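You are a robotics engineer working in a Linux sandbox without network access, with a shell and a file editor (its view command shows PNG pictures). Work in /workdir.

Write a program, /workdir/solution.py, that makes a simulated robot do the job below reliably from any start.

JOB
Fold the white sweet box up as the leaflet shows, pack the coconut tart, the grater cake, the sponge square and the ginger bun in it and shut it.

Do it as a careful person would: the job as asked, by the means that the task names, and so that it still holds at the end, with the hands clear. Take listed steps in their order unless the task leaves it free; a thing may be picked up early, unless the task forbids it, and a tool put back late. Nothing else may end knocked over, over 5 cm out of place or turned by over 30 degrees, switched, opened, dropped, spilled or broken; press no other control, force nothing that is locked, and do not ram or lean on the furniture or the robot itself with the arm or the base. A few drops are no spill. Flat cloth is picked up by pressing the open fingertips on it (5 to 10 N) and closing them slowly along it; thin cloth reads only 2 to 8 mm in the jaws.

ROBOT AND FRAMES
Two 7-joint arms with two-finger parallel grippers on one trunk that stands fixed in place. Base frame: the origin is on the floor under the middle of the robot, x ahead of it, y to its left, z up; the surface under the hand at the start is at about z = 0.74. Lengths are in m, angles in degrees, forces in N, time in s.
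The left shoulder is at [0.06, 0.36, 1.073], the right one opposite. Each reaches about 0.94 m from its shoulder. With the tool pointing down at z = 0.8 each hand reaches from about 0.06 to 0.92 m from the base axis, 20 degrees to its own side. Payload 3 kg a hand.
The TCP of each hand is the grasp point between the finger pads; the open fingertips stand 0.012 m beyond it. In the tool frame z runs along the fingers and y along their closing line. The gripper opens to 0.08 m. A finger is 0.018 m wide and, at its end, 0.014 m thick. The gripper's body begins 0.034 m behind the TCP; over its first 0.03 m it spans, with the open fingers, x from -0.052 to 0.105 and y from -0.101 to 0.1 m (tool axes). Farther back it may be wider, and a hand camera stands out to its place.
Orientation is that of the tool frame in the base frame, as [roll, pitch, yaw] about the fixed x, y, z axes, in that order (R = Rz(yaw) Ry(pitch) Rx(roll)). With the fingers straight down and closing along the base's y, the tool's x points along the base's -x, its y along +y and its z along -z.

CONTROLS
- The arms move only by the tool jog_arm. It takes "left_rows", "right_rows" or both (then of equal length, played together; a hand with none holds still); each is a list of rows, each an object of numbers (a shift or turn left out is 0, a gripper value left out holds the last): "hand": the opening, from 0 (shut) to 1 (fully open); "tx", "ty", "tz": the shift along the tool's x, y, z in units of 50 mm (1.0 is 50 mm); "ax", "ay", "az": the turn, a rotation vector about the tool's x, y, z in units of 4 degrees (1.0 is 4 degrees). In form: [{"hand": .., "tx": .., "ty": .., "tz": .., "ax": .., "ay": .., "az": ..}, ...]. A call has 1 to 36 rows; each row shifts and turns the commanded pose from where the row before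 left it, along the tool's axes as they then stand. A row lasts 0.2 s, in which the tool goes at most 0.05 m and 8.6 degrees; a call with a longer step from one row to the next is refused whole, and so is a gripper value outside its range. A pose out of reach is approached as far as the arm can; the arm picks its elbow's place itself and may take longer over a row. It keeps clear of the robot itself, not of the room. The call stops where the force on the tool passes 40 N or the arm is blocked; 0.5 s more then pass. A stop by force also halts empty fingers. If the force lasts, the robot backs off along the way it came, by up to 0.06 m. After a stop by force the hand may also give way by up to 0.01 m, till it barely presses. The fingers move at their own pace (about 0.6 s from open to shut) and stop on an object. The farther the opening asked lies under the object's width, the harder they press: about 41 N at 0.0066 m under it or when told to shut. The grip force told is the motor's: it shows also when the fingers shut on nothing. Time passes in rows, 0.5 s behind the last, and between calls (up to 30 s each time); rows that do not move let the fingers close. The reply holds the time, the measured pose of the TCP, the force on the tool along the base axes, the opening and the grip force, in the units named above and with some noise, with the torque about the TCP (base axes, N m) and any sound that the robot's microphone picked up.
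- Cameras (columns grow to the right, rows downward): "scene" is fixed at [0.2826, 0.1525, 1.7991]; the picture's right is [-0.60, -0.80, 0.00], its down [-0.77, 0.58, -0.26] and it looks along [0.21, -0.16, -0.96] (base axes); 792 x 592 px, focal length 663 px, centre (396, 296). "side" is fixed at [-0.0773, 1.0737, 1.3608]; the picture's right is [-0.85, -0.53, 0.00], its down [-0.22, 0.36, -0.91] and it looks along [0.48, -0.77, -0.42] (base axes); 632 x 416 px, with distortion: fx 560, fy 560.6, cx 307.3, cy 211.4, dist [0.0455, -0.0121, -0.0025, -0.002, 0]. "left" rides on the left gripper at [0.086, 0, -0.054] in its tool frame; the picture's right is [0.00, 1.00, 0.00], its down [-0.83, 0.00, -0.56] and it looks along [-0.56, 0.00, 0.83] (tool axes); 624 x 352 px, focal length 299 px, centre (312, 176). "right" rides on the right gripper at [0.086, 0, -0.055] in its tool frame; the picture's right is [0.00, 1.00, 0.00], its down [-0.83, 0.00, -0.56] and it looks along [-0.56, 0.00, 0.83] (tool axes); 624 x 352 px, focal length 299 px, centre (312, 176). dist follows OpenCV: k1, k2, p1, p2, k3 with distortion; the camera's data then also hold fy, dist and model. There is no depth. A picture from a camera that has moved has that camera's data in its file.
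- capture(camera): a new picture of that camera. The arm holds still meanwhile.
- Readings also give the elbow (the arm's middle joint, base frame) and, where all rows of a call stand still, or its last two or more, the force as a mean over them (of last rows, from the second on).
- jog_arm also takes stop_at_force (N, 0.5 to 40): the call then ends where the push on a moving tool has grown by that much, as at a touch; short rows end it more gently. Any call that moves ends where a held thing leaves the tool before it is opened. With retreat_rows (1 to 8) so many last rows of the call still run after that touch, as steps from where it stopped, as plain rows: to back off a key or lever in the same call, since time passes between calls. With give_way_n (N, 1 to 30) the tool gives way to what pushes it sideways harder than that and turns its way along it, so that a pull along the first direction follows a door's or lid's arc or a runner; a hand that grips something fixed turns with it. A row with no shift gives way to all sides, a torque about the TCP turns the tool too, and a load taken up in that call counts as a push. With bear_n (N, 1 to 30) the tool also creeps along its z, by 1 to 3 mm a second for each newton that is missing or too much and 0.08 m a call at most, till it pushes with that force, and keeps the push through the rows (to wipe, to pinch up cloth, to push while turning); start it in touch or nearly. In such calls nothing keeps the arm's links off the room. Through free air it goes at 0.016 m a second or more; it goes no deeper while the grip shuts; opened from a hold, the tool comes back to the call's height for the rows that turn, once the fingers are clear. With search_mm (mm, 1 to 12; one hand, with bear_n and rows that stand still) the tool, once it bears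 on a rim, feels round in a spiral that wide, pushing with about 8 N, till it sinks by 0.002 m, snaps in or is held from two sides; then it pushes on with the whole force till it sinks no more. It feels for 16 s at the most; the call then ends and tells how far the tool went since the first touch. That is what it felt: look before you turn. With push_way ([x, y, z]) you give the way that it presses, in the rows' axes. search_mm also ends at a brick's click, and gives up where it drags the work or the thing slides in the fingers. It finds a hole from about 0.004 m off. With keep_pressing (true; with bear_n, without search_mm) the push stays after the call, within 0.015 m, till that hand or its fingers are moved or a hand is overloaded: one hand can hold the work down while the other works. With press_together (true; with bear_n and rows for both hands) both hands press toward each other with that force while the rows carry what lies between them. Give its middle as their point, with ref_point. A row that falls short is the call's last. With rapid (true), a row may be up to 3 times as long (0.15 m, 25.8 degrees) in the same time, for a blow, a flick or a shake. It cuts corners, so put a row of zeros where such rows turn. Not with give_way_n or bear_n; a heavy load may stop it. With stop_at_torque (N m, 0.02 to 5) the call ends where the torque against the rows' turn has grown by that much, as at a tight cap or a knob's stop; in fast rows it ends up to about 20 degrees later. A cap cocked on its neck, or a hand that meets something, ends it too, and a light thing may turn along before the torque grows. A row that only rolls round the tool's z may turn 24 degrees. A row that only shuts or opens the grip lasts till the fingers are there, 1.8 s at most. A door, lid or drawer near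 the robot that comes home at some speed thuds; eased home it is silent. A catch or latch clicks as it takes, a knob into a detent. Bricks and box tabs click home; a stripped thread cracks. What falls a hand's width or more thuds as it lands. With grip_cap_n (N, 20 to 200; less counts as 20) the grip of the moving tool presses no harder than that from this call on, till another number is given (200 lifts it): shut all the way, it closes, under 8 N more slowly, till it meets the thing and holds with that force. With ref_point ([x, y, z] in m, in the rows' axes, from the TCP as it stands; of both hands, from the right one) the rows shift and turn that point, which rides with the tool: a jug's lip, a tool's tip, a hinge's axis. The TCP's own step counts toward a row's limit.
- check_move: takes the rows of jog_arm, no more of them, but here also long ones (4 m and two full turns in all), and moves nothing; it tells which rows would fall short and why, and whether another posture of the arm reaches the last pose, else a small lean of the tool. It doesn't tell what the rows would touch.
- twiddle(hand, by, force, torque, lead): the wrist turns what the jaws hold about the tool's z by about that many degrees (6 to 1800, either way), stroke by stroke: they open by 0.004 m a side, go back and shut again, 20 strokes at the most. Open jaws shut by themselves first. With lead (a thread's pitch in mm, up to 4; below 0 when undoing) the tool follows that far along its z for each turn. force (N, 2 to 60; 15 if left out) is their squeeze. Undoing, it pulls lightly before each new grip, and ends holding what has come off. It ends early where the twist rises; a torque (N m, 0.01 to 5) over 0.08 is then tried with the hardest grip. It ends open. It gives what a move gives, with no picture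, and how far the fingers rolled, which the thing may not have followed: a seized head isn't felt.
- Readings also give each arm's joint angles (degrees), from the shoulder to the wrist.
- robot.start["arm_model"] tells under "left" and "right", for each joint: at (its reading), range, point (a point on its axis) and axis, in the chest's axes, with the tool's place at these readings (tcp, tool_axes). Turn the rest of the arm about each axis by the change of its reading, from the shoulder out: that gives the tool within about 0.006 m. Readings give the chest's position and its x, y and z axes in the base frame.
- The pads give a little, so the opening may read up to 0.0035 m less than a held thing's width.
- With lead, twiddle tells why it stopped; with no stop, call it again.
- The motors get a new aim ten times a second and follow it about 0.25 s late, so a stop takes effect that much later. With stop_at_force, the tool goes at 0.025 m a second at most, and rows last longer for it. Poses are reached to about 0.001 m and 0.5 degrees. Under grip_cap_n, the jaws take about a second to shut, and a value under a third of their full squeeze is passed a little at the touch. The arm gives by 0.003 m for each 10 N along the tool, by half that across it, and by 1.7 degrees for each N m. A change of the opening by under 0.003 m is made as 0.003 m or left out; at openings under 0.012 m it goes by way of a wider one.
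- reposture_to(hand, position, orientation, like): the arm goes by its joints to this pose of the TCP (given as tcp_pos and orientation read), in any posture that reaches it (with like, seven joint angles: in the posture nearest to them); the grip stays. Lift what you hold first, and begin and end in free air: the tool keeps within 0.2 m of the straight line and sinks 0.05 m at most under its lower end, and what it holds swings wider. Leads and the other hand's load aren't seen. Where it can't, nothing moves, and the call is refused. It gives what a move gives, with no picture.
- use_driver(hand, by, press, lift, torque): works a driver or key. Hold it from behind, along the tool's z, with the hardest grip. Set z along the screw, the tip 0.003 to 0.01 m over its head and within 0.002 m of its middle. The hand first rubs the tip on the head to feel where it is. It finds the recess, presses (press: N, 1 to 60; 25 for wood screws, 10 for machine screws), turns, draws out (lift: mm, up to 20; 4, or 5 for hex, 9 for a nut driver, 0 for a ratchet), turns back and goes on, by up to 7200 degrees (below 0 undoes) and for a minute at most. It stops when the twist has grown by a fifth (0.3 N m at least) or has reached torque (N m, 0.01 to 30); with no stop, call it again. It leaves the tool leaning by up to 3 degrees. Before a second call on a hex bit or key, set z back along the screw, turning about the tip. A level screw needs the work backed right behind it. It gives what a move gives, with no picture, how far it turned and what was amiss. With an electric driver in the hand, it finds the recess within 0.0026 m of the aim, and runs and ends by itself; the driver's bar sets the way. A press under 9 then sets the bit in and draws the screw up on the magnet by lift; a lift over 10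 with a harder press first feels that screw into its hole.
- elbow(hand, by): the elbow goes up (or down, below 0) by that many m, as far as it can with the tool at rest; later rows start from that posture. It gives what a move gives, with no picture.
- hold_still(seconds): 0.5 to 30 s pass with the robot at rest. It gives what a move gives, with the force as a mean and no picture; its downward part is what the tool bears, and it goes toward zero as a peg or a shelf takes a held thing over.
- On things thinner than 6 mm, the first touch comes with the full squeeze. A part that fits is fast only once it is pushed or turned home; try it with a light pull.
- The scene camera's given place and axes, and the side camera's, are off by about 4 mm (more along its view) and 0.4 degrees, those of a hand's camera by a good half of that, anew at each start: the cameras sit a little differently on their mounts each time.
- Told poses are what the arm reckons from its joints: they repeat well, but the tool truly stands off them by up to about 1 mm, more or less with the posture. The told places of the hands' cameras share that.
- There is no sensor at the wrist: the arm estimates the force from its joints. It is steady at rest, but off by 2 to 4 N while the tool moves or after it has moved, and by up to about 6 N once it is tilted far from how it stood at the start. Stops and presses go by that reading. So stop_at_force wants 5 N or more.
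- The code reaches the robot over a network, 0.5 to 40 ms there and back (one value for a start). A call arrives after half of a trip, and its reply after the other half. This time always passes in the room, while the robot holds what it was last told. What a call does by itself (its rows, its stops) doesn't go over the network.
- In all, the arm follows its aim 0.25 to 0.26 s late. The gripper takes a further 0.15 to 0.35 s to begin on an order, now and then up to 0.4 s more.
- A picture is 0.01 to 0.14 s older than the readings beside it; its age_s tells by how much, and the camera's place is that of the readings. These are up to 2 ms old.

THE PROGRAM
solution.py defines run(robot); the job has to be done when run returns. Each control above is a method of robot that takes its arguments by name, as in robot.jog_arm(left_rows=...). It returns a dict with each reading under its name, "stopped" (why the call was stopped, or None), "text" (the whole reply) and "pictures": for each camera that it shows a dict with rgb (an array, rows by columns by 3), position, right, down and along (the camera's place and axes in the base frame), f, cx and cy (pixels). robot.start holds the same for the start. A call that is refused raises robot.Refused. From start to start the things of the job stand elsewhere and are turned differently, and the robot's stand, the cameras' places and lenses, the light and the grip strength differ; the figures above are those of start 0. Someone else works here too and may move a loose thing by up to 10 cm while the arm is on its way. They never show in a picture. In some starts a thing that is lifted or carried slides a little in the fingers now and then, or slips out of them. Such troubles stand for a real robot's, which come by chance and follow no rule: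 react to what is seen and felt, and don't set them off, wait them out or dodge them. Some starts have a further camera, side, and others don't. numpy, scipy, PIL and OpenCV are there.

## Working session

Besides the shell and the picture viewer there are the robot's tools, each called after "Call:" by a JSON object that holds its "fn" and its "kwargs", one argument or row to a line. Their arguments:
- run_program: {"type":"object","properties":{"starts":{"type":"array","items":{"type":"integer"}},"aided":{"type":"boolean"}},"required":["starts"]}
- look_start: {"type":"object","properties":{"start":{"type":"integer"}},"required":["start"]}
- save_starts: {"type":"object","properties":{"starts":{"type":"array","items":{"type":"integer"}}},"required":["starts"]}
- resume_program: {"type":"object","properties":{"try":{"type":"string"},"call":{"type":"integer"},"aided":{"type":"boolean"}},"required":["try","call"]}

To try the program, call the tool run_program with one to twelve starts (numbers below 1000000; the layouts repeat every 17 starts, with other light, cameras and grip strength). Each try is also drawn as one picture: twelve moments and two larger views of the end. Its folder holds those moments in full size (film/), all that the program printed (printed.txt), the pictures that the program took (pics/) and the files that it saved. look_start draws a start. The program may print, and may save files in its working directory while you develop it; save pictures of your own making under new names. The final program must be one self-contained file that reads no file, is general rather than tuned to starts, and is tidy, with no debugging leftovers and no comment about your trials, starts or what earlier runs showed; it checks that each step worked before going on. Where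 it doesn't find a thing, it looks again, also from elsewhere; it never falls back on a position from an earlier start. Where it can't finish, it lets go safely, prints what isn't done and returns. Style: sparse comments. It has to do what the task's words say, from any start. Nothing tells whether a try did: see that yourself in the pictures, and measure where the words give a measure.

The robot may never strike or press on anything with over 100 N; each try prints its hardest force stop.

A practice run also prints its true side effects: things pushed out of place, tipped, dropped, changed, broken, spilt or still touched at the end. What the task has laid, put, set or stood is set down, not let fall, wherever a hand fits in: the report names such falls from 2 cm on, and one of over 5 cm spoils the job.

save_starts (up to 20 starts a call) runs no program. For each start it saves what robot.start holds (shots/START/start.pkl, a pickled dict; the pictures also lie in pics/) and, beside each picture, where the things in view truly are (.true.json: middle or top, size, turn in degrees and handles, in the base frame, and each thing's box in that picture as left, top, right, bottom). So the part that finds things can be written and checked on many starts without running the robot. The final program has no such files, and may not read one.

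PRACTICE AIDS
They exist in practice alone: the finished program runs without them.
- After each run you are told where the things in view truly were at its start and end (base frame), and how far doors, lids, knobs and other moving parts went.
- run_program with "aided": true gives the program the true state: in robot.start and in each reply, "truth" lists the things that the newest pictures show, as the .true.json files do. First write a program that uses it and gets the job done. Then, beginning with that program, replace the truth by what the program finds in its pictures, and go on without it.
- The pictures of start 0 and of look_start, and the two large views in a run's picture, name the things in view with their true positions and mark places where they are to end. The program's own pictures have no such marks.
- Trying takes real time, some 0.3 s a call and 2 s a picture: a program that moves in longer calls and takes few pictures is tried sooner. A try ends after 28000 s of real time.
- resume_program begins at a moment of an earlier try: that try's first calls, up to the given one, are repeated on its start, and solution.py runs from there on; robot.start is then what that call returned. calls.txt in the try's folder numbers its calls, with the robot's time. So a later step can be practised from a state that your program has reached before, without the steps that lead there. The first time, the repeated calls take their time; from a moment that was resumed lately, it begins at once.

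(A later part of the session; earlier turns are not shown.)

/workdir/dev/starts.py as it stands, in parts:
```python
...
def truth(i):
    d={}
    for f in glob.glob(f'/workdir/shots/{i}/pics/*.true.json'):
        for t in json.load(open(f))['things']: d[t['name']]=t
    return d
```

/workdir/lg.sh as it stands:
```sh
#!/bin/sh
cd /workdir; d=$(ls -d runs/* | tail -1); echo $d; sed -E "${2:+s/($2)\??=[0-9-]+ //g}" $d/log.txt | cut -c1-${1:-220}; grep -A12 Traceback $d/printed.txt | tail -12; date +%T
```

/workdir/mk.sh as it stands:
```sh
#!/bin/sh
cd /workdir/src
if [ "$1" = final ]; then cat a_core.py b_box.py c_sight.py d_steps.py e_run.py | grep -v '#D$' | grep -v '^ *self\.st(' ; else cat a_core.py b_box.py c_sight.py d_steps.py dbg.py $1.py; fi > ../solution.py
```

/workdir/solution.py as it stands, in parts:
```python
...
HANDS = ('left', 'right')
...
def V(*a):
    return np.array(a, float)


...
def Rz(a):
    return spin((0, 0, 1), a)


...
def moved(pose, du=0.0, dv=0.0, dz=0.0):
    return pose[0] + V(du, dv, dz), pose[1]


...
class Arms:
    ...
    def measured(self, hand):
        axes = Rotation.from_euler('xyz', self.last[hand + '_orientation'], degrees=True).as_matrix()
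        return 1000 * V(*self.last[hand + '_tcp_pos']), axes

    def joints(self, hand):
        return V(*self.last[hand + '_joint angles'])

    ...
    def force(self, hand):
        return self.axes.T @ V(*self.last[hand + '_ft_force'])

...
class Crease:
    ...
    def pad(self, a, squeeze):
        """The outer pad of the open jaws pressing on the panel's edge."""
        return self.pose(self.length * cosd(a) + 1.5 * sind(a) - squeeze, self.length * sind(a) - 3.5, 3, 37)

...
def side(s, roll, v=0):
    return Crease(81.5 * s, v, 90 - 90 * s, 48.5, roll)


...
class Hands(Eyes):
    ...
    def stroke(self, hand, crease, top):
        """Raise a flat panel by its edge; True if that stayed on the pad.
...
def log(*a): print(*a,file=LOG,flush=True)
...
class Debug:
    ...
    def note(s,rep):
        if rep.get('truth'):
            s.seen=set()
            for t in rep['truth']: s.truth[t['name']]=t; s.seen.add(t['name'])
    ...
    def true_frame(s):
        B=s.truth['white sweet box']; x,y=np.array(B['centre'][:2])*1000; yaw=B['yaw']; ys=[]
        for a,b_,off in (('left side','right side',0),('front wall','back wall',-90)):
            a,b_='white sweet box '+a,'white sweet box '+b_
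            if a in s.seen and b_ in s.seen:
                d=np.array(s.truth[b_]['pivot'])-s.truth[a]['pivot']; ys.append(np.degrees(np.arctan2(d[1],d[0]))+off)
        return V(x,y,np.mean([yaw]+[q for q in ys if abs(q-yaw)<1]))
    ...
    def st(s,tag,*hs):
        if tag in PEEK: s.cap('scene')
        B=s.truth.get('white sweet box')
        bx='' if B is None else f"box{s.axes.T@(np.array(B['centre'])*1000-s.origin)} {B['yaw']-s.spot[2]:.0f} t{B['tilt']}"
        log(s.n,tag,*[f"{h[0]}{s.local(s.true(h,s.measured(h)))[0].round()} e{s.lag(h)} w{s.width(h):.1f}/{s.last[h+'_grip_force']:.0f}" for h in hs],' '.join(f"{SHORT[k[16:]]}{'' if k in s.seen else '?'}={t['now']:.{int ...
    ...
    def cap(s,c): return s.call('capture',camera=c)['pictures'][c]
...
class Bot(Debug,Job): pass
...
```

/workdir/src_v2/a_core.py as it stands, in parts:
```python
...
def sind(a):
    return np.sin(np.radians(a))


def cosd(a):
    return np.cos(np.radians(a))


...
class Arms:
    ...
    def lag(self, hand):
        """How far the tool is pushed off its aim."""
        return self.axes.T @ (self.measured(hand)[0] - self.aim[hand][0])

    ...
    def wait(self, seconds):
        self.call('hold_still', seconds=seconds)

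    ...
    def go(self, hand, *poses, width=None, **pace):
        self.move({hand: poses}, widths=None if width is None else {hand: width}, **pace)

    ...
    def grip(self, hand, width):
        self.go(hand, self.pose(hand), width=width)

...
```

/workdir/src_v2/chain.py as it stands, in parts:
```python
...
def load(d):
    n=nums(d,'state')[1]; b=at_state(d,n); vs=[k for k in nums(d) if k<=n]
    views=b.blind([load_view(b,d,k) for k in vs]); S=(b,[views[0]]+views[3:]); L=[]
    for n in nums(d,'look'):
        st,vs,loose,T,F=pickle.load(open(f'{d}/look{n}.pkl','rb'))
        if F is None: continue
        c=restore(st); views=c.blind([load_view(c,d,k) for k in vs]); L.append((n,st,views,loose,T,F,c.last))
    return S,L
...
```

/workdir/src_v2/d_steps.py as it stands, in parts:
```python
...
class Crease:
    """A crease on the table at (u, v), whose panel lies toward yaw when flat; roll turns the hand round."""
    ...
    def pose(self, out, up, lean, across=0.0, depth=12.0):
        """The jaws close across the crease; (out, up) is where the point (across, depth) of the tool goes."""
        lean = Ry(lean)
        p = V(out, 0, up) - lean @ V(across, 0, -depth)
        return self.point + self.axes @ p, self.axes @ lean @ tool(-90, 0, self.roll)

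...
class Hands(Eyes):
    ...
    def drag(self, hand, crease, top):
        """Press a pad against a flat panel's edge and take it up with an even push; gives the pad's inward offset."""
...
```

```bash
cd /workdir; ./lg.sh 170 | head -60; ls runs/132_start48/pics | grep png | head -64 | tr '\n' ' '
```

```text
runs/133_start48
0 == survey t=0
3 plan l 0 room 221
4 plan r 0 room 221
7 plan l (-80, 0) room 74
12 plan l (0, 0) room 80
17 plan l (80, 20) room 73
22 plan r (-55, -12) room 98
28 plan r (0, -12) room 102
33 plan r (55, -12) room 63
  find coconut tart [ 704.  -107.5  -23.5] 3.0 1.0 0.64
  find coconut tart [ 490.5 -226.5  -53. ] 2.71 0.97 0.12
  find grater cake [ 561.  -188.    32.5] 3.0 0.86 0.03
  find sponge square [ 635.5 -148.    27.5] 3.0 0.87 0.02
  find ginger bun [ 707.  -108.5  -28.5] 3.0 0.91 0.07
38 == fold_side 1 t=58
38 plan r (-45, -45, 225, 35, 180) room 30
41 look rs d1 sh0.98 [565. 172.  41.] err[ 0.5 -0.4 -0.1]  0.4s
44 hold r[-50. -50.  18.] e[ 0.2 -0.4  7.5] w70.0/1  box[-0.1  0.6  1. ] 0 t0
44 plan l 0 room 39
47 look lr d1 sh0.96 [565. 172.  41.] err[ 1.3 -0.4 -0.1]  0.3s
50 table l[98. 25. 14.] e[-0.  -0.2  2.4] w74.0/0  box[-0.7  1.1  1. ] 0 t0
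52 drag 0 4.5 l[93. 25. 14.] e[ 4.2 -0.2  1.8] w75.0/4 r[-50. -50.  17.] e[ 0.6 -0.5  7.5] w70.0/1  box[-0.7  1.1  1. ] 0 t0
53 drag 4 3.5 l[93. 26. 16.] e[3.1 0.5 0. ] w75.0/4 r[-50. -50.  17.] e[ 0.5 -0.4  7.5] w70.0/0 RS=1.8 box[-0.7  1.1  1. ] 0 t0
54 drag 8 3.6 l[93. 25. 19.] e[ 3.2  0.2 -0.4] w74.7/3 r[-50. -50.  17.] e[ 0.5 -0.4  7.5] w70.0/0 RS=5 box[-0.7  1.1  1. ] 0 t0
56 prelude l[97. 25. 16.] e[0.3 0.2 0.4] w74.0/0 RS=1.4 box[-0.7  1.1  1. ] 0 t0
58 drag 0 4.5 l[93. 25. 14.] e[ 3.8 -0.1  1.8] w75.0/4 r[-50. -50.  17.] e[ 0.5 -0.4  7.5] w70.0/1 RS=1.3 box[-0.7  1.1  1. ] 0 t0
59 drag 4 3.9 l[93. 25. 16.] e[3.  0.5 0.1] w75.0/4 r[-50. -50.  17.] e[ 0.4 -0.3  7.5] w70.0/0 RS=3.0 box[-0.7  1.1  1. ] 0 t0
60 drag 8 4.0 l[93. 25. 19.] e[ 3.2  0.2 -0. ] w75.0/4 r[-50. -50.  17.] e[ 0.4 -0.3  7.5] w70.0/0 RS=7 box[-0.7  1.1  2. ] 0 t0
61 drag 12 4.0 l[92. 25. 22.] e[ 3.5  0.3 -0.2] w75.0/3 r[-50. -50.  17.] e[ 0.4 -0.3  7.5] w70.0/0 RS=10 box[-0.7  1.1  2. ] 0 t0
62 drag 16 3.7 l[92. 26. 25.] e[ 3.3  0.8 -0.6] w75.0/4 r[-50. -50.  18.] e[ 0.4 -0.3  7.7] w70.0/1 RS=12 LS=0.4 box[-0.7  1.1  2. ] 0 t0
63 drag 20 3.6 l[91. 26. 29.] e[ 2.9  1.1 -0.3] w75.0/4 r[-50. -50.  18.] e[ 0.3 -0.2  7.8] w70.0/0 RS=16 LS=0.7 box[-1.4  1.8  2. ] 0 t1
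64 drag 24 3.5 l[90. 26. 31.] e[ 3.4  1.2 -1.1] w75.0/4 r[-50. -50.  18.] e[ 0.3 -0.2  7.8] w70.0/0 RS=19 LS=0.7 box[-1.4  1.8  2. ] 0 t1
65 drag 31 2.7 l[88. 26. 37.] e[ 3.   0.8 -0.7] w75.0/3 r[-50. -50.  18.] e[ 0.4 -0.3  7.7] w70.0/0 RS=26 LS=0.7 box[-1.4  1.8  2. ] 0 t0
66 drag 38 1.9 l[84. 26. 42.] e[ 2.2  0.7 -0.4] w74.7/3 r[-50. -50.  18.] e[ 0.4 -0.3  7.6] w70.0/0 RS=35 LS=0.4 box[-1.4  1.8  2. ] 0 t0
67 drag 45 1.9 l[81. 26. 47.] e[ 2.6  0.9 -0.3] w74.7/2 r[-50. -50.  17.] e[ 0.4 -0.3  7.5] w70.0/0 RS=43 box[-1.4  1.8  1. ] 0 t0
68 drag 53 1.4 l[77. 26. 51.] e[ 2.8  0.8 -0.3] w74.5/2 r[-50. -50.  17.] e[ 0.4 -0.4  7.5] w70.0/0 RS=49 box[-1.4  1.8  2. ] 0 t0
69 stroke l[77. 26. 51.] e[ 2.8  0.7 -0.1] w74.5/2 RS=49 box[-1.4  1.8  1. ] 0 t0
73 look lr d1 sh0.94 [565. 172.  41.] err[ 0.9 -0.2  0. ] RS=25(24)~3.5 0.6s
75 plan l (0, 122) room 30
79 look ls d3 sh0.98 [565. 169.  41.] err[ 0.9 -0.4 -0. ]  0.4s
83 shut l[120.  -0.  29.] e[ 0.  -0.5  4.9] w9.5/41 RS=31 box[-0.4  0.9  1. ] 0 t0
85 flip l[100.   0.  48.] e[-0.3  0.3 -0.1] w2.2/41 RS=64 LS=0.5 box[-4.   1.3  2. ] 0 t0
87 bent l[55. -0. 45.] e[ 0.2 -0.1  0.2] w2.0/41 RS=120 LS=0.9 box[-0.4  0.9  2. ] 0 t0
93 look ls d1 sh0.98 [564. 169.  41.] err[ 1.2 -0.2 -0. ] RS=69(68)~1.0 0.5s
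93 == fold_side -1 t=125
END t=125 pics 25
17:57:53
000_left.png 000_right.png 000_scene.png 000_side.png 003_scene.png 007_left.png 008_right.png 011_left.png 013_left.png 017_left.png 019_left.png 023_left.png 025_left.png 030_right.png 032_right.png 036_right.png 038_right.png 042_right.png 044_right.png 049_right.png 050_scene.png 056_left.png 057_right.png 087_left.png 088_right.png 117_left.png 118_right.png 146_left.png 147_right.png 175_left.png 176_right.png 204_left.png 205_right.png 212_scene.png 214_left.png 218_right.png 221_right.png 222_scene.png 227_left.png 228_right.png 255_left.png 256_right.png 283_left.png 284_right.png 311_left.png 312_right.png 338_left.png 339_right.png 365_left.png 366_right.png 374_scene.png 376_left.png 380_right.png 382_right.png 383_scene.png 388_left.png 389_right.png 415_left.png 416_right.png 421_left.png 422_scene.png 435_left.png 436_scene.png 438_left.png 
```

```bash
cd /workdir; sed -n 40,90p runs/132_start48/calls.txt | tr '\n' ';'; python - <<'E'
import cv2,numpy as np
d='/workdir/runs/132_start48/pics/'
ims=[cv2.imread(d+n+'.png') for n in ('056_left','057_right','087_left','088_right')]
cv2.imwrite('/tmp/m.png',np.vstack([np.hstack(ims[:2]),np.hstack(ims[2:])]))
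E
cat runs/132_start48/pics/056_left.json | head -c 600
```

```text
40 64.9 s capture;41 65.0 s capture;42 66.2 s jog_arm;43 67.2 s jog_arm;44 68.7 s jog_arm;45 71.6 s reposture_to;46 71.6 s capture;47 71.7 s capture;48 74.0 s jog_arm;49 74.9 s jog_arm;50 75.8 s jog_arm;51 76.5 s jog_arm;52 77.9 s jog_arm;53 78.8 s jog_arm;54 79.7 s jog_arm;55 80.6 s jog_arm;56 82.0 s jog_arm;57 82.9 s jog_arm;58 84.0 s jog_arm;59 84.9 s jog_arm;60 85.8 s jog_arm;61 86.8 s jog_arm;62 87.7 s jog_arm;63 88.6 s jog_arm;64 89.5 s jog_arm;65 90.7 s jog_arm;66 91.8 s jog_arm;67 92.9 s jog_arm;68 94.0 s jog_arm;69 96.1 s hold_still;70 98.2 s jog_arm;71 99.1 s jog_arm;72 99.1 s capture;73 99.2 s capture;74 100.5 s jog_arm;75 101.4 s jog_arm;76 102.3 s jog_arm;77 103.1 s jog_arm;78 104.4 s jog_arm;79 105.3 s jog_arm;80 106.2 s jog_arm;81 107.2 s jog_arm;82 108.5 s jog_arm;83 109.4 s jog_arm;84 110.5 s jog_arm;85 111.4 s jog_arm;86 112.4 s jog_arm;87 113.3 s jog_arm;88 114.2 s jog_arm;89 115.1 s jog_arm;90 116.1 s jog_arm;{"position": [0.5689, 0.3221, 0.8779], "right": [0.7573, 0.651, -0.0519], "down": [0.5627, -0.6101, 0.5578], "along": [0.3315, -0.4516, -0.8283], "f": 299.1, "cx": 312.0, "cy": 176.0, "age_s": 0.087}
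```

View /tmp/m.png

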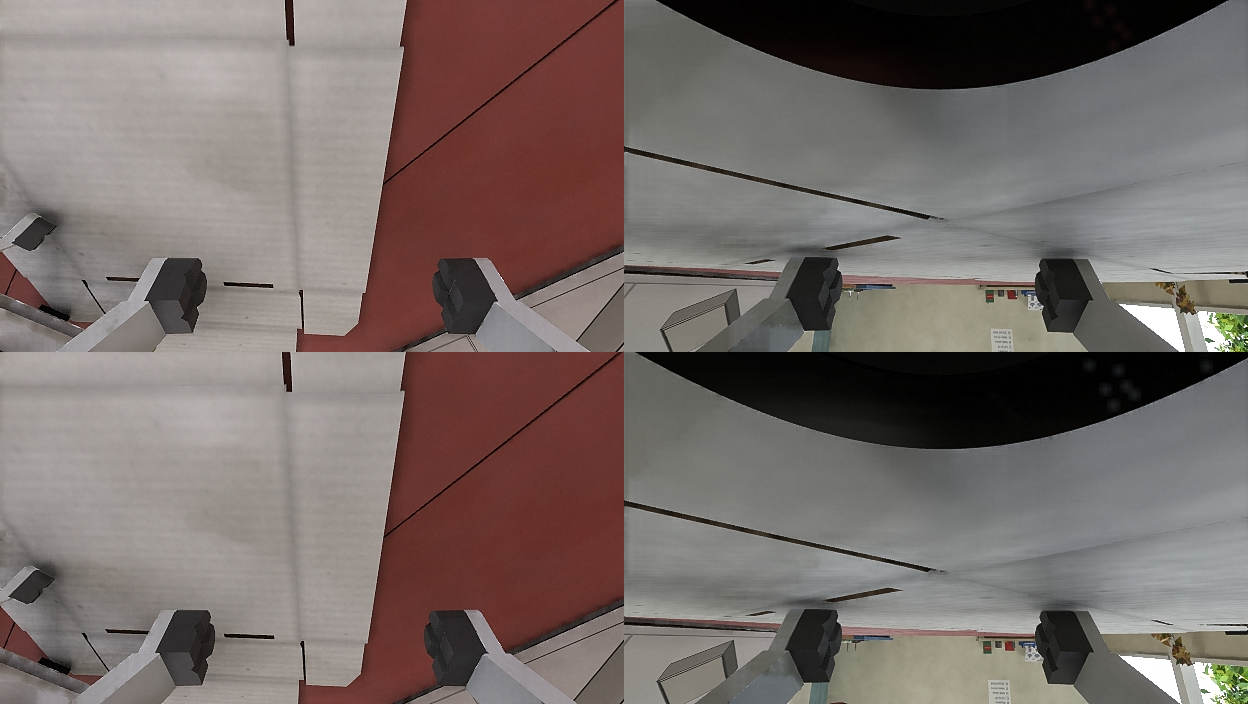

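```bash
cd /workdir; ./mk.sh t_all; cat >> solution.py <<'E'
PEEK=('drag',)
def run(robot):
    b=Bot(robot); b.note(robot.start); b.n=49; b.cap('scene')
    c=side(1,0,25); P=moved(c.pad(0,-5),dz=6); p,R=b.measured('left')
    M=R@P[1].T; yaw=np.degrees(np.arctan2(M[1,0],M[0,0])); o=p-Rz(yaw)@P[0]
    b.spot=V(o[0],o[1],yaw); b.table=o[2]; log(o,yaw,b.true_frame(),M*100,b.joints('left'),b.joints('right'))
    b.holder='right'
    for k in range(2):
        log(b.stroke('left',side(1,0,25),53))
E
```

```text
(no output)
```

Call:
{"fn": "resume_program", "kwargs": {
  "try": "132_start48",
  "call": 49,
  "aided": true
}}

```text
start 48: the program ran to its end; ended at 127 s after 49 calls; force stops 0; side effects: sweet box is still touched; sweet box left side is still touched; sweet box left front ear is still touched; picture: runs/134_start48/film.png
truly, at the start (base frame, m): white sweet box middle [0.564, 0.172, 0.741], turned 41.0 degrees; coconut tart middle [0.489, -0.227, 0.762], turned -61.0 degrees; white sweet box inside top [0.563, 0.173, 0.743], turned 41.0 degrees; grater cake middle [0.561, -0.188, 0.762], turned -57.0 degrees; sponge square middle [0.633, -0.148, 0.762], turned -66.0 degrees; ginger bun middle [0.705, -0.108, 0.762], turned -61.0 degrees; white sweet box right side middle [0.644, 0.241, 0.741], turned to -0.0 degrees (shut 90.0, open 0.0); white sweet box back wall middle [0.491, 0.256, 0.741], turned to -0.0 degrees (shut 90.0, open 0.0); white sweet box right back ear middle [0.572, 0.325, 0.741], turned to 0.0 degrees (shut 90.0, open 0.0); white sweet box front wall middle [0.637, 0.087, 0.741], turned to -0.0 degrees (shut 90.0, open 0.0); white sweet box right front ear middle [0.718, 0.156, 0.741], turned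 to -0.0 degrees (shut 90.0, open 0.0); white sweet box left side middle [0.484, 0.102, 0.741], turned to 0.0 degrees (shut 90.0, open 0.0); white sweet box wall top middle [0.655, 0.066, 0.741], turned to -0.0 degrees (shut 90.0, open 0.0); white sweet box left back ear middle [0.411, 0.186, 0.741], turned to 0.0 degrees (shut 90.0, open 0.0); cooling board middle [0.597, -0.168, 0.746], turned -61.0 degrees; white sweet box lid middle [0.422, 0.336, 0.741], turned to -0.0 degrees (shut 90.0, open 0.0)
truly, at the end (base frame, m): white sweet box middle [0.564, 0.172, 0.741], turned 41.0 degrees; coconut tart middle [0.489, -0.227, 0.762], turned -61.0 degrees; white sweet box inside top [0.563, 0.174, 0.743], turned 41.0 degrees; grater cake middle [0.561, -0.188, 0.762], turned -57.0 degrees; sponge square middle [0.633, -0.148, 0.762], turned -66.0 degrees; ginger bun middle [0.705, -0.108, 0.762], turned -61.0 degrees; white sweet box right side middle [0.64, 0.239, 0.756], turned to 36.1 degrees (shut 90.0, open 0.0); white sweet box left side middle [0.484, 0.102, 0.742], turned to 0.3 degrees (shut 90.0, open 0.0); white sweet box front wall middle [0.637, 0.089, 0.742], turned to 0.2 degrees (shut 90.0, open 0.0); white sweet box left front ear middle [0.558, 0.018, 0.742], turned to -0.0 degrees (shut 90.0, open 0.0); white sweet box wall top middle [0.655, 0.068, 0.742], turned to -0.0 degrees (shut 90.0, open 0.0); white sweet box right back ear middle [0.567, 0.322, 0.756], turned to 0.0 degrees (shut 90.0, open 0.0); white sweet box inner wall middle [0.674, 0.047, 0.742], turned to -0.0 degrees (shut 90.0, open 0.0); white sweet box right front ear middle [0.714, 0.155, 0.756], turned to 0.0 degrees (shut 90.0, open 0.0); white sweet box back wall middle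 [0.49, 0.256, 0.742], turned to 0.0 degrees (shut 90.0, open 0.0); white sweet box left back ear middle [0.411, 0.186, 0.742], turned to 0.0 degrees (shut 90.0, open 0.0)
truly, parts that move: white sweet box right side turns from 90 (shut) to 0 (open) degrees: -0 at the start, -0 to 69.7 on the way, 36.1 at the end; white sweet box back wall turns from 90 (shut) to 0 (open) degrees: -0 at the start, -0 to 0.3 on the way, 0 at the end; white sweet box right back ear turns from 90 (shut) to 0 (open) degrees: 0 at the start, 0 to 0 on the way, 0 at the end; white sweet box front wall turns from 90 (shut) to 0 (open) degrees: -0 at the start, -0 to 0.2 on the way, 0.2 at the end; white sweet box right front ear turns from 90 (shut) to 0 (open) degrees: -0 at the start, -0 to -0 on the way, 0 at the end; white sweet box left side turns from 90 (shut) to 0 (open) degrees: 0 at the start, 0 to 1.5 on the way, 0.3 at the end; white sweet box wall top turns from 90 (shut) to 0 (open) degrees: -0 at the start, -0 to -0 on the way, -0 at the end; white sweet box left back ear turns from 90 (shut) to 0 (open) degrees: 0 at the start, 0 to 0 on the way, 0 at the end
```

```bash
cd /workdir; ./lg.sh 170 | sed -E 's/ r\[.*w70.0\/[0-9]//' | head -60
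```

```text
runs/134_start48
[564.7 171.3 739.4] 40.69982546698618 [564.  172.   40.8] [[ 75.8 -65.2  -0. ]
 [ 65.2  75.8  -0.2]
 [  0.2   0.2 100. ]] [  9.2  36.3   1.1 118.4   3.5  27.2 -42.2] [  6.   55.9  36.7 108.6  10.3   3.3 -71.8]
53 table l[98. 25. 16.] e[0.6 0.3 3.6] w73.7/0  box[-0.1  1.   1.6] 0 t0
55 drag 0 4.5 l[94. 25. 16.] e[4.4 0.3 2. ] w75.0/4  box[-0.1  1.   1.6] 0 t0
56 drag 4 3.3 l[93. 27. 18.] e[2.5 1.6 0.7] w75.0/3 RS=2.1 box[-0.1  1.   1.6] 0 t0
57 drag 8 4.0 l[93. 26. 20.] e[3.3 1.4 0.1] w75.0/4 RS=5 box[-0.1  1.   1.6] 0 t0
59 prelude l[96. 26. 17.] e[-0.2  0.7  0.5] w74.0/0 RS=1.3 box[-0.1  1.   1.6] 0 t0
61 drag 0 4.5 l[93. 25. 16.] e[3.7 0.2 2.1] w75.0/4 RS=1.2 box[-0.1  1.   1.6] 0 t0
62 drag 4 4.0 l[92. 26. 17.] e[2.7 1.1 0.3] w75.0/4 RS=3.1 box[-0.8  1.6  1.6] 0 t0
63 drag 8 4.5 l[92. 26. 21.] e[3.3 1.5 0.4] w74.7/3 RS=7 box[-0.8  1.6  1.6] 0 t0
64 drag 12 4.4 l[92. 27. 24.] e[3.3 1.6 0.2] w75.0/4 RS=10 box[-0.8  1.6  2.6] 0 t0
65 drag 16 4.4 l[91. 27. 27.] e[ 2.8  1.7 -0.1] w75.0/4 RS=13 box[-0.8  1.6  2.6] 1 t0
66 drag 20 4.7 l[90. 27. 31.] e[3.3 2.1 0.4] w75.0/4 RS=17 LS=0.6 box[-1.6  2.3  2.6] 1 t1
67 drag 24 4.3 l[89. 27. 33.] e[ 3.5  2.2 -0.3] w75.0/4 RS=20 LS=0.6 box[-1.6  2.3  2.6] 1 t1
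68 drag 31 3.4 l[87. 27. 38.] e[ 3.1  2.2 -0.5] w75.0/4 RS=28 LS=0.6 box[-1.6  2.3  2.6] 1 t0
69 drag 38 2.5 l[84. 27. 44.] e[ 2.3  1.7 -0.2] w74.7/3 RS=35 LS=0.6 box[-0.8  1.6  2.6] 1 t0
70 drag 45 2.4 l[80. 27. 48.] e[2.3 1.7 0.2] w74.7/3 RS=43 LS=0.6 box[-0.8  1.6  1.6] 1 t0
71 drag 53 2.3 l[75. 26. 53.] e[2.2 1.  0.9] w74.5/2 RS=51 LS=0.5 box[-0.8  1.6  1.6] 1 t0
72 stroke l[75. 26. 53.] e[2.  0.9 1. ] w74.5/2 RS=51 LS=0.5 box[-0.8  1.6  1.6] 0 t0
True
77 table l[98. 25. 15.] e[0.7 0.1 3.5] w74.0/0 RS=25 LS=0.4 box[-0.8  1.6  1.6] 0 t0
79 drag 0 4.5 l[90. 26. 15.] e[1.3 0.9 2. ] w74.5/2 RS=25 LS=0.4 box[-0.8  1.6  1.6] 0 t0
80 drag 4 5.5 l[88. 26. 17.] e[-0.1  0.5  0.1] w74.0/0 RS=25 LS=0.4 box[-0.8  1.6  1.6] 0 t0
81 drag 8 6.5 l[87. 26. 20.] e[-0.   0.9  0.1] w74.0/0 RS=28 LS=0.4 box[-0.8  1.6  1.6] 0 t0
83 prelude l[96. 26. 17.] e[-0.5  0.7  0.5] w74.0/0 RS=25 LS=0.4 box[-0.8  1.6  1.6] 0 t0
85 drag 0 4.5 l[89. 26. 16.] e[0.1 0.7 2.3] w74.2/2 RS=25 LS=0.4 box[-0.8  1.6  1.6] 0 t0
86 drag 4 5.5 l[88. 25. 17.] e[-0.6  0.4 -0.1] w74.0/0 RS=25 LS=0.4 box[-0.8  1.6  1.6] 0 t0
87 drag 8 6.5 l[86. 26. 20.] e[-0.5  1.1  0.3] w74.2/1 RS=29 LS=0.4 box[-0.1  1.   1.6] 0 t0
88 drag 12 7.5 l[85. 26. 23.] e[-0.6  0.7 -0.1] w74.0/1 RS=32 LS=0.4 box[-0.1  1.   1.6] 0 t0
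89 drag 16 8.5 l[84. 26. 26.] e[-0.1  1.  -0.5] w74.0/0 RS=36 LS=0.4 box[-0.1  1.   2.6] 0 t0
90 drag 20 9.5 l[82. 26. 30.] e[-0.1  0.6 -0.4] w74.2/1 RS=40 LS=0.4 box[-0.1  1.   2.6] 0 t0
91 drag 24 10.5 l[79. 26. 33.] e[-0.5  0.7 -0.1] w74.2/1 RS=44 LS=0.5 box[-0.1  1.   2.6] 0 t0
92 drag 31 11.5 l[76. 25. 39.] e[-0.2  0.5  0.1] w74.2/1 RS=49 LS=1.2 box[-0.1  1.   3.6] 0 t1
93 drag 38 12.5 l[71. 25. 43.] e[-0.1  0.4 -0.2] w74.2/2 RS=56 LS=1.5 box[-0.1  1.   4.6] 0 t1
94 drag 45 13.5 l[68. 25. 49.] e[1.3 0.5 1. ] w74.5/1 RS=62 LS=1.2 box[-0.1  1.   2.6] 0 t1
95 drag 53 14.4 l[62. 26. 52.] e[1.  0.8 0.1] w74.5/2 RS=70 LS=1.1 box[-0.1  1.   2.6] 0 t1
96 stroke l[62. 26. 52.] e[0.9 0.9 0.2] w74.5/2 RS=70 LS=1.0 box[-0.1  1.   2.6] 0 t0
True
17:59:57
```

```bash
cd /workdir; ./mk.sh t_all; cat >> solution.py <<'E'
def run(robot):
    b=Bot(robot); b.note(robot.start); b.cap('scene')
    b.spot=V(564.7,171.3,40.7); b.table=739.4; b.st('probe',*HANDS); log(b.force('left'))
E
```

```text
(no output)
```

Call:
{"fn": "resume_program", "kwargs": {
  "try": "132_start48",
  "call": 54,
  "aided": true
}}

```text
start 48: the program ran to its end; ended at 80 s after 1 calls; force stops 0; side effects: sweet box is still touched; sweet box right side is still touched; sweet box left side is still touched; picture: runs/135_start48/film.png
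truly, at the start (base frame, m): white sweet box middle [0.564, 0.172, 0.741], turned 41.0 degrees; coconut tart middle [0.489, -0.227, 0.762], turned -61.0 degrees; white sweet box inside top [0.563, 0.173, 0.743], turned 41.0 degrees; grater cake middle [0.561, -0.188, 0.762], turned -57.0 degrees; sponge square middle [0.633, -0.148, 0.762], turned -66.0 degrees; ginger bun middle [0.705, -0.108, 0.762], turned -61.0 degrees; white sweet box right side middle [0.644, 0.241, 0.741], turned to -0.0 degrees (shut 90.0, open 0.0); white sweet box back wall middle [0.491, 0.256, 0.741], turned to -0.0 degrees (shut 90.0, open 0.0); white sweet box right back ear middle [0.572, 0.325, 0.741], turned to 0.0 degrees (shut 90.0, open 0.0); white sweet box front wall middle [0.637, 0.087, 0.741], turned to -0.0 degrees (shut 90.0, open 0.0); white sweet box right front ear middle [0.718, 0.156, 0.741], turned to -0.0 degrees (shut 90.0, open 0.0); white sweet box left side middle [0.484, 0.102, 0.741], turned to 0.0 degrees (shut 90.0, open 0.0); white sweet box wall top middle [0.655, 0.066, 0.741], turned to -0.0 degrees (shut 90.0, open 0.0); white sweet box left back ear middle [0.411, 0.186, 0.741], turned to 0.0 degrees (shut 90.0, open 0.0); cooling board middle [0.597, -0.168, 0.746], turned -61.0 degrees; white sweet box lid middle [0.422, 0.336, 0.741], turned to -0.0 degrees (shut 90.0, open 0.0)
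truly, at the end (base frame, m): white sweet box middle [0.564, 0.172, 0.741], turned 41.0 degrees; coconut tart middle [0.489, -0.227, 0.762], turned -61.0 degrees; white sweet box inside top [0.563, 0.173, 0.743], turned 41.0 degrees; grater cake middle [0.561, -0.188, 0.762], turned -57.0 degrees; sponge square middle [0.633, -0.148, 0.762], turned -66.0 degrees; ginger bun middle [0.705, -0.108, 0.762], turned -61.0 degrees; white sweet box right side middle [0.644, 0.242, 0.744], turned to 5.0 degrees (shut 90.0, open 0.0); white sweet box left side middle [0.484, 0.102, 0.741], turned to 0.0 degrees (shut 90.0, open 0.0); white sweet box front wall middle [0.637, 0.088, 0.742], turned to 0.0 degrees (shut 90.0, open 0.0); white sweet box left front ear middle [0.558, 0.018, 0.741], turned to 0.0 degrees (shut 90.0, open 0.0); white sweet box right back ear middle [0.571, 0.325, 0.744], turned to 0.0 degrees (shut 90.0, open 0.0); white sweet box wall top middle [0.655, 0.067, 0.742], turned to -0.0 degrees (shut 90.0, open 0.0); white sweet box inner wall middle [0.673, 0.046, 0.742], turned to -0.0 degrees (shut 90.0, open 0.0); white sweet box back wall middle [0.491, 0.256, 0.742], turned to 0.0 degrees (shut 90.0, open 0.0); white sweet box right front ear middle [0.717, 0.157, 0.744], turned to 0.0 degrees (shut 90.0, open 0.0); white sweet box left back ear middle [0.411, 0.186, 0.742], turned to 0.0 degrees (shut 90.0, open 0.0)
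truly, parts that move: white sweet box right side turns from 90 (shut) to 0 (open) degrees: -0 at the start, -0 to 5 on the way, 5 at the end; white sweet box back wall turns from 90 (shut) to 0 (open) degrees: -0 at the start, -0 to -0 on the way, 0 at the end; white sweet box right back ear turns from 90 (shut) to 0 (open) degrees: 0 at the start, 0 to 0 on the way, 0 at the end; white sweet box front wall turns from 90 (shut) to 0 (open) degrees: -0 at the start, -0 to -0 on the way, 0 at the end; white sweet box right front ear turns from 90 (shut) to 0 (open) degrees: -0 at the start, -0 to -0 on the way, 0 at the end; white sweet box left side turns from 90 (shut) to 0 (open) degrees: 0 at the start, 0 to 0 on the way, 0 at the end; white sweet box wall top turns from 90 (shut) to 0 (open) degrees: -0 at the start, -0 to -0 on the way, -0 at the end; white sweet box left back ear turns from 90 (shut) to 0 (open) degrees: 0 at the start, 0 to 0 on the way, 0 at the end
```

Call:
{"fn": "resume_program", "kwargs": {
  "try": "132_start48",
  "call": 61,
  "aided": true
}}

```text
start 48: the program ran to its end; ended at 87 s after 1 calls; force stops 0; side effects: sweet box is still touched; sweet box right side is still touched; sweet box left side is still touched; picture: runs/136_start48/film.png
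truly, at the start (base frame, m): white sweet box middle [0.564, 0.172, 0.741], turned 41.0 degrees; coconut tart middle [0.489, -0.227, 0.762], turned -61.0 degrees; white sweet box inside top [0.563, 0.173, 0.743], turned 41.0 degrees; grater cake middle [0.561, -0.188, 0.762], turned -57.0 degrees; sponge square middle [0.633, -0.148, 0.762], turned -66.0 degrees; ginger bun middle [0.705, -0.108, 0.762], turned -61.0 degrees; white sweet box right side middle [0.644, 0.241, 0.741], turned to -0.0 degrees (shut 90.0, open 0.0); white sweet box back wall middle [0.491, 0.256, 0.741], turned to -0.0 degrees (shut 90.0, open 0.0); white sweet box right back ear middle [0.572, 0.325, 0.741], turned to 0.0 degrees (shut 90.0, open 0.0); white sweet box front wall middle [0.637, 0.087, 0.741], turned to -0.0 degrees (shut 90.0, open 0.0); white sweet box right front ear middle [0.718, 0.156, 0.741], turned to -0.0 degrees (shut 90.0, open 0.0); white sweet box left side middle [0.484, 0.102, 0.741], turned to 0.0 degrees (shut 90.0, open 0.0); white sweet box wall top middle [0.655, 0.066, 0.741], turned to -0.0 degrees (shut 90.0, open 0.0); white sweet box left back ear middle [0.411, 0.186, 0.741], turned to 0.0 degrees (shut 90.0, open 0.0); cooling board middle [0.597, -0.168, 0.746], turned -61.0 degrees; white sweet box lid middle [0.422, 0.336, 0.741], turned to -0.0 degrees (shut 90.0, open 0.0)
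truly, at the end (base frame, m): white sweet box middle [0.563, 0.172, 0.742], turned 41.0 degrees; coconut tart middle [0.489, -0.227, 0.762], turned -61.0 degrees; white sweet box inside top [0.562, 0.173, 0.743], turned 41.0 degrees; grater cake middle [0.561, -0.188, 0.762], turned -57.0 degrees; sponge square middle [0.633, -0.148, 0.762], turned -66.0 degrees; ginger bun middle [0.705, -0.108, 0.762], turned -61.0 degrees; white sweet box right side middle [0.643, 0.242, 0.746], turned to 9.5 degrees (shut 90.0, open 0.0); white sweet box left side middle [0.483, 0.102, 0.741], turned to 0.1 degrees (shut 90.0, open 0.0); white sweet box front wall middle [0.637, 0.088, 0.742], turned to 0.0 degrees (shut 90.0, open 0.0); white sweet box left front ear middle [0.558, 0.017, 0.742], turned to 0.0 degrees (shut 90.0, open 0.0); white sweet box right back ear middle [0.57, 0.325, 0.746], turned to 0.0 degrees (shut 90.0, open 0.0); white sweet box wall top middle [0.655, 0.067, 0.742], turned to -0.0 degrees (shut 90.0, open 0.0); white sweet box inner wall middle [0.673, 0.047, 0.742], turned to -0.0 degrees (shut 90.0, open 0.0); white sweet box back wall middle [0.49, 0.256, 0.742], turned to 0.0 degrees (shut 90.0, open 0.0); white sweet box right front ear middle [0.717, 0.157, 0.746], turned to 0.0 degrees (shut 90.0, open 0.0); white sweet box left back ear middle [0.411, 0.185, 0.742], turned to 0.0 degrees (shut 90.0, open 0.0)
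truly, parts that move: white sweet box right side turns from 90 (shut) to 0 (open) degrees: -0 at the start, -0 to 9.5 on the way, 9.5 at the end; white sweet box back wall turns from 90 (shut) to 0 (open) degrees: -0 at the start, -0 to -0 on the way, 0 at the end; white sweet box right back ear turns from 90 (shut) to 0 (open) degrees: 0 at the start, 0 to 0 on the way, 0 at the end; white sweet box front wall turns from 90 (shut) to 0 (open) degrees: -0 at the start, -0 to -0 on the way, 0 at the end; white sweet box right front ear turns from 90 (shut) to 0 (open) degrees: -0 at the start, -0 to -0 on the way, 0 at the end; white sweet box left side turns from 90 (shut) to 0 (open) degrees: 0 at the start, 0 to 0.1 on the way, 0.1 at the end; white sweet box wall top turns from 90 (shut) to 0 (open) degrees: -0 at the start, -0 to -0 on the way, -0 at the end; white sweet box left back ear turns from 90 (shut) to 0 (open) degrees: 0 at the start, 0 to 0 on the way, 0 at the end
```

```bash
cd /workdir; cat runs/135*/log.txt runs/136*/log.txt
```

```text
1 probe l[93. 26. 20.] e[0. 0. 0.] w74.7/3 r[-50. -51.  18.] e[0. 0. 0.] w70.0/0 RS=5 box[-0.1  1.   1.6] 0 t0
[ 6.6  0.5 -0.7]
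1 probe l[92. 26. 23.] e[0. 0. 0.] w74.7/3 r[-50. -51.  18.] e[0. 0. 0.] w70.0/0 RS=10 box[-0.8  1.6  2.6] 0 t0
[ 7.5 -0.4 -1.8]
```

Call:
{"fn": "resume_program", "kwargs": {
  "try": "132_start48",
  "call": 64,
  "aided": true
}}

```text
start 48: the program ran to its end; ended at 90 s after 1 calls; force stops 0; side effects: sweet box is still touched; sweet box left side is still touched; sweet box left front ear is still touched; picture: runs/137_start48/film.png
truly, at the start (base frame, m): white sweet box middle [0.564, 0.172, 0.741], turned 41.0 degrees; coconut tart middle [0.489, -0.227, 0.762], turned -61.0 degrees; white sweet box inside top [0.563, 0.173, 0.743], turned 41.0 degrees; grater cake middle [0.561, -0.188, 0.762], turned -57.0 degrees; sponge square middle [0.633, -0.148, 0.762], turned -66.0 degrees; ginger bun middle [0.705, -0.108, 0.762], turned -61.0 degrees; white sweet box right side middle [0.644, 0.241, 0.741], turned to -0.0 degrees (shut 90.0, open 0.0); white sweet box back wall middle [0.491, 0.256, 0.741], turned to -0.0 degrees (shut 90.0, open 0.0); white sweet box right back ear middle [0.572, 0.325, 0.741], turned to 0.0 degrees (shut 90.0, open 0.0); white sweet box front wall middle [0.637, 0.087, 0.741], turned to -0.0 degrees (shut 90.0, open 0.0); white sweet box right front ear middle [0.718, 0.156, 0.741], turned to -0.0 degrees (shut 90.0, open 0.0); white sweet box left side middle [0.484, 0.102, 0.741], turned to 0.0 degrees (shut 90.0, open 0.0); white sweet box wall top middle [0.655, 0.066, 0.741], turned to -0.0 degrees (shut 90.0, open 0.0); white sweet box left back ear middle [0.411, 0.186, 0.741], turned to 0.0 degrees (shut 90.0, open 0.0); cooling board middle [0.597, -0.168, 0.746], turned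 -61.0 degrees; white sweet box lid middle [0.422, 0.336, 0.741], turned to -0.0 degrees (shut 90.0, open 0.0)
truly, at the end (base frame, m): white sweet box middle [0.563, 0.172, 0.741], turned 42.0 degrees; coconut tart middle [0.489, -0.227, 0.762], turned -61.0 degrees; white sweet box inside top [0.562, 0.173, 0.743], turned 42.0 degrees; grater cake middle [0.561, -0.188, 0.762], turned -57.0 degrees; sponge square middle [0.633, -0.148, 0.762], turned -66.0 degrees; ginger bun middle [0.705, -0.108, 0.762], turned -61.0 degrees; white sweet box right side middle [0.642, 0.242, 0.741], turned to -0.0 degrees (shut 90.0, open 0.0); white sweet box left side middle [0.483, 0.102, 0.742], turned to 0.5 degrees (shut 90.0, open 0.0); white sweet box front wall middle [0.637, 0.089, 0.742], turned to 0.1 degrees (shut 90.0, open 0.0); white sweet box left front ear middle [0.558, 0.018, 0.742], turned to -0.0 degrees (shut 90.0, open 0.0); white sweet box right back ear middle [0.569, 0.325, 0.742], turned to 0.0 degrees (shut 90.0, open 0.0); white sweet box wall top middle [0.655, 0.068, 0.742], turned to -0.0 degrees (shut 90.0, open 0.0); white sweet box inner wall middle [0.673, 0.047, 0.742], turned to -0.0 degrees (shut 90.0, open 0.0); white sweet box back wall middle [0.489, 0.255, 0.742], turned to 0.0 degrees (shut 90.0, open 0.0); white sweet box right front ear middle [0.717, 0.158, 0.742], turned to 0.0 degrees (shut 90.0, open 0.0); white sweet box left back ear middle [0.41, 0.185, 0.742], turned to 0.0 degrees (shut 90.0, open 0.0)
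truly, parts that move: white sweet box right side turns from 90 (shut) to 0 (open) degrees: -0 at the start, -0 to 14.2 on the way, -0 at the end; white sweet box back wall turns from 90 (shut) to 0 (open) degrees: -0 at the start, -0 to 0.1 on the way, 0 at the end; white sweet box right back ear turns from 90 (shut) to 0 (open) degrees: 0 at the start, 0 to 0 on the way, 0 at the end; white sweet box front wall turns from 90 (shut) to 0 (open) degrees: -0 at the start, -0 to 0.1 on the way, 0.1 at the end; white sweet box right front ear turns from 90 (shut) to 0 (open) degrees: -0 at the start, -0 to -0 on the way, 0 at the end; white sweet box left side turns from 90 (shut) to 0 (open) degrees: 0 at the start, 0 to 0.5 on the way, 0.5 at the end; white sweet box wall top turns from 90 (shut) to 0 (open) degrees: -0 at the start, -0 to -0 on the way, -0 at the end; white sweet box left back ear turns from 90 (shut) to 0 (open) degrees: 0 at the start, 0 to 0 on the way, 0 at the end
```

```bash
cd /workdir; cat runs/137*/log.txt; grep -h "^[0-9]* stroke" runs/130*/log.txt runs/131*/log.txt runs/129*/log.txt| cut -c1-100 | awk '{print $1,$0}' | sed -E 's/ box.*//' | cut -d' ' -f2- | head -70
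```

```text
1 probe l[87. 25. 33.] e[0. 0. 0.] w74.0/0 r[-50. -51.  18.] e[0. 0. 0.] w70.3/2 LS=0.5 box[-0.8  1.6  1.6] 1 t0
[1.  0.9 1.4]
79 stroke l[75. 26. 51.] e[1.7 1.3 0.6] w73.7/3 RS=50 LS=0.5
295 stroke r[   1. -126.   62.] e[ 1.2 -1.5  0.8] w74.7/2 RS?=86 FW=4 LS?=85 WT=42 RF=60 LF=60 RB=88
69 stroke l[72. 27. 52.] e[2.4 1.5 0.7] w75.0/3 RS=52
291 stroke r[   1. -128.   62.] e[ 0.9 -2.5  0.2] w74.5/3 RS?=86 RB=88 FW=3.5 LS?=86 RF=60 LB=88 LID
319 stroke r[   0. -110.   62.] e[ 0.4 -1.3  0.6] w74.1/1 RS?=86 RB=88 FW=11 LS?=86 RF=60 LB=88 LID=
69 stroke l[75. 26. 52.] e[2.4 1.2 0.6] w75.1/3 LS=0.5 RS=51
290 stroke r[   1. -125.   62.] e[ 0.8 -1.1  0.3] w74.5/2 LS?=86 RS?=86 FW=4 LB=89 RB=89 WT=42 LF=60
69 stroke l[74. 27. 52.] e[2.2 1.7 1.2] w74.7/2 RS=51
291 stroke r[   2. -127.   62.] e[ 1.7 -2.2  0.7] w74.5/2 LB=89 RB=88 LS?=81 LID=0.4 RS?=86 LW?=1.2 
69 stroke l[68. 26. 54.] e[1.7 1.2 2.2] w75.6/3 RS=54
293 stroke r[   1. -128.   62.] e[ 1.2 -2.9  0.8] w75.2/3 LB=88 LS?=85 RB=88 LID=0.4 RS?=86 LW?=1.2 
321 stroke r[  -0. -114.   62.] e[-0.1 -1.8  1.2] w74.6/2 LB=88 LS?=85 RB=88 LID=0.4 RS?=86 LW?=1.2 
69 stroke l[74. 26. 52.] e[2.  1.3 0.5] w74.9/3 RS=51 LS=0.4
291 stroke r[   1. -122.   62.] e[ 1.4 -0.9  0.5] w74.3/2 RS?=86 RB=88 RF=60 WT=47 LS?=86 IW=15 LB=8
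71 stroke l[73. 26. 52.] e[2.2 1.  1. ] w75.0/2 RS=52
69 stroke l[75. 26. 52.] e[2.  0.7 0.4] w75.5/4 RS=50
290 stroke r[   0. -124.   62.] e[ 0.3 -0.9  0.8] w74.6/2 RS?=86 RB=88 LF=60 LS?=85 LB=88 FW=5 LID=0
69 stroke l[70. 26. 52.] e[2.5 1.2 1.5] w75.1/3 RS=53
292 stroke r[   1. -128.   62.] e[ 0.6 -2.8  0.4] w75.1/3 RB=88 RS?=86 RW=0.6 RF=60 LID=0.4 FW=5 LB=
59 stroke l[72. 27. 52.] e[2.8 2.2 0.8] w75.0/3 RS=52
284 stroke r[   1. -128.   62.] e[ 0.7 -2.3  0.7] w74.7/2 LS?=86 LF=60 FW=6 LB=88 WT=38 IW=14 RS?=85
70 stroke l[67. 26. 53.] e[1.9 0.5 1.8] w75.3/3 RS=54
301 stroke r[   1. -124.   63.] e[ 1.1 -1.6  0.9] w74.9/3 FW=2.3 WT=42 RS?=85 LS?=86 IW=14 RF=60 LF=
64 stroke l[71. 27. 53.] e[2.  2.4 1.5] w75.3/3 RS=53
294 stroke r[   1. -123.   62.] e[ 1.5 -1.8  0.3] w74.8/2 LS?=85 LB=88 LF=60 LW=1.2 FW=2.1 LID=0.4 W
95 stroke l[74. 26. 52.] e[2.2 0.8 1.1] w73.7/2 RS=52
358 stroke r[   1. -129.   62.] e[ 0.8 -2.5  0.6] w74.5/2 RS?=86 RF=60 FW=4 WT=36 RB=88 IW=15 LS?=86
84 stroke l[67. 25. 52.] e[ 0.3 -0.1  0.4] w73.9/0 RS=3.1
110 stroke l[72. 27. 51.] e[1.8 1.6 0.2] w74.6/3 RS=55
373 stroke r[   2. -127.   62.] e[ 1.5 -1.8  0.7] w74.9/2 LS?=86 LB=88 LF=60 FW=3.8 LW=1.2 RS?=86 WT
96 stroke l[75. 26. 52.] e[2.2 1.5 0.5] w74.0/2 RS=50 LS=0.5
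358 stroke r[   1. -126.   63.] e[ 0.7 -1.4  1.1] w75.2/2 LF=60 RB=89 IW=14 RS?=86 WT=43 LID=0.4 LB=
69 stroke l[74. 25. 52.] e[0.4 0.2 0.6] w73.9/0 RS=19 LS=0.5
70 stroke l[68. 26. 53.] e[2.2 0.5 1.3] w74.9/3 RS=53
70 stroke l[71. 26. 53.] e[1.8 1.5 1.5] w74.6/3 RS=53
64 stroke l[72. 27. 53.] e[1.8 1.8 1.3] w73.9/3 RS=52
```

```bash
cd /workdir; cat res.sh; ls runs/133_start48/*.pkl | tr '\n' ' ' | sed 's/runs\/133_start48\///g'; ./mk.sh t_all; python - <<'E' >> solution.py
import pickle,base64
st=pickle.load(open('/workdir/runs/133_start48/look47.pkl','rb'))[0]
print('BLOB=%r'%base64.b64encode(pickle.dumps(st)))
print('''
LEAN=3; SINK=0
def pad(self,a,squeeze):
    lean=np.interp(a,(4,14),(3,LEAN))
    return self.pose(self.length*cosd(a)+1.5*sind(a)-squeeze+3.5*(sind(3)-sind(lean)), self.length*sind(a)-3.5, lean, 37)
Crease.pad=pad
def run(robot):
    import base64
    global LEAN
    b=Bot(robot); b.note(robot.start); b.n=47
    for k,v in pickle.loads(base64.b64decode(BLOB)).items(): setattr(b,k,v)
    h='left'; b.grip(h,74)
    def rs():
        b.cap('scene'); b.cap('left'); return b.truth['white sweet box right side']['now']
    for LEAN in (3,12,20,3,12,20):
        c=side(1,0,25)
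        b.go(h,moved(c.pad(0,-5),dz=6)); b.go(h,c.pad(0,-4),step=3)
        c.point[2]+=np.clip(b.lag(h)[2]-2,-1.5,2)
        q=b.drag(h,c,8); b.go(h,c.pad(4,q),step=2); b.go(h,c.pad(4,-3),step=2)
        q=b.drag(h,c,16); out=[]
        for k in range(9):
            b.wait(1); r=rs(); out.append('%.1f:%.1f/%.1f'%(b.lag(h)[0],b.force(h)[0],r))
            if r<5: break
            q-=0.6; b.go(h,c.pad(16,q))
        log(LEAN,' '.join(out)); b.go(h,c.pad(16,-8))
''')
E
```

```text
#!/bin/sh
# res.sh rundir n [tries]: build a test program that goes on from state<n>.pkl
cd /workdir; ./mk.sh t_all
python - "$@" <<'PY'
import sys,base64
d,n=sys.argv[1:3]; t=sys.argv[3] if len(sys.argv)>3 else 1
open('/workdir/solution.py','a').write(f"\nTRIES={t}\nRESUME=({n},{base64.b64encode(open(f'{d}/state{n}.pkl','rb').read())!r})\n")
PY
look41.pkl look47.pkl look73.pkl look79.pkl look93.pkl state0.pkl state38.pkl state93.pkl v11.pkl v14.pkl v16.pkl v19.pkl v21.pkl v25.pkl v27.pkl v3.pkl v30.pkl v32.pkl v35.pkl v37.pkl v40.pkl v41.pkl v46.pkl v47.pkl v6.pkl v7.pkl v72.pkl v73.pkl v78.pkl v79.pkl v9.pkl v92.pkl v93.pkl 
```

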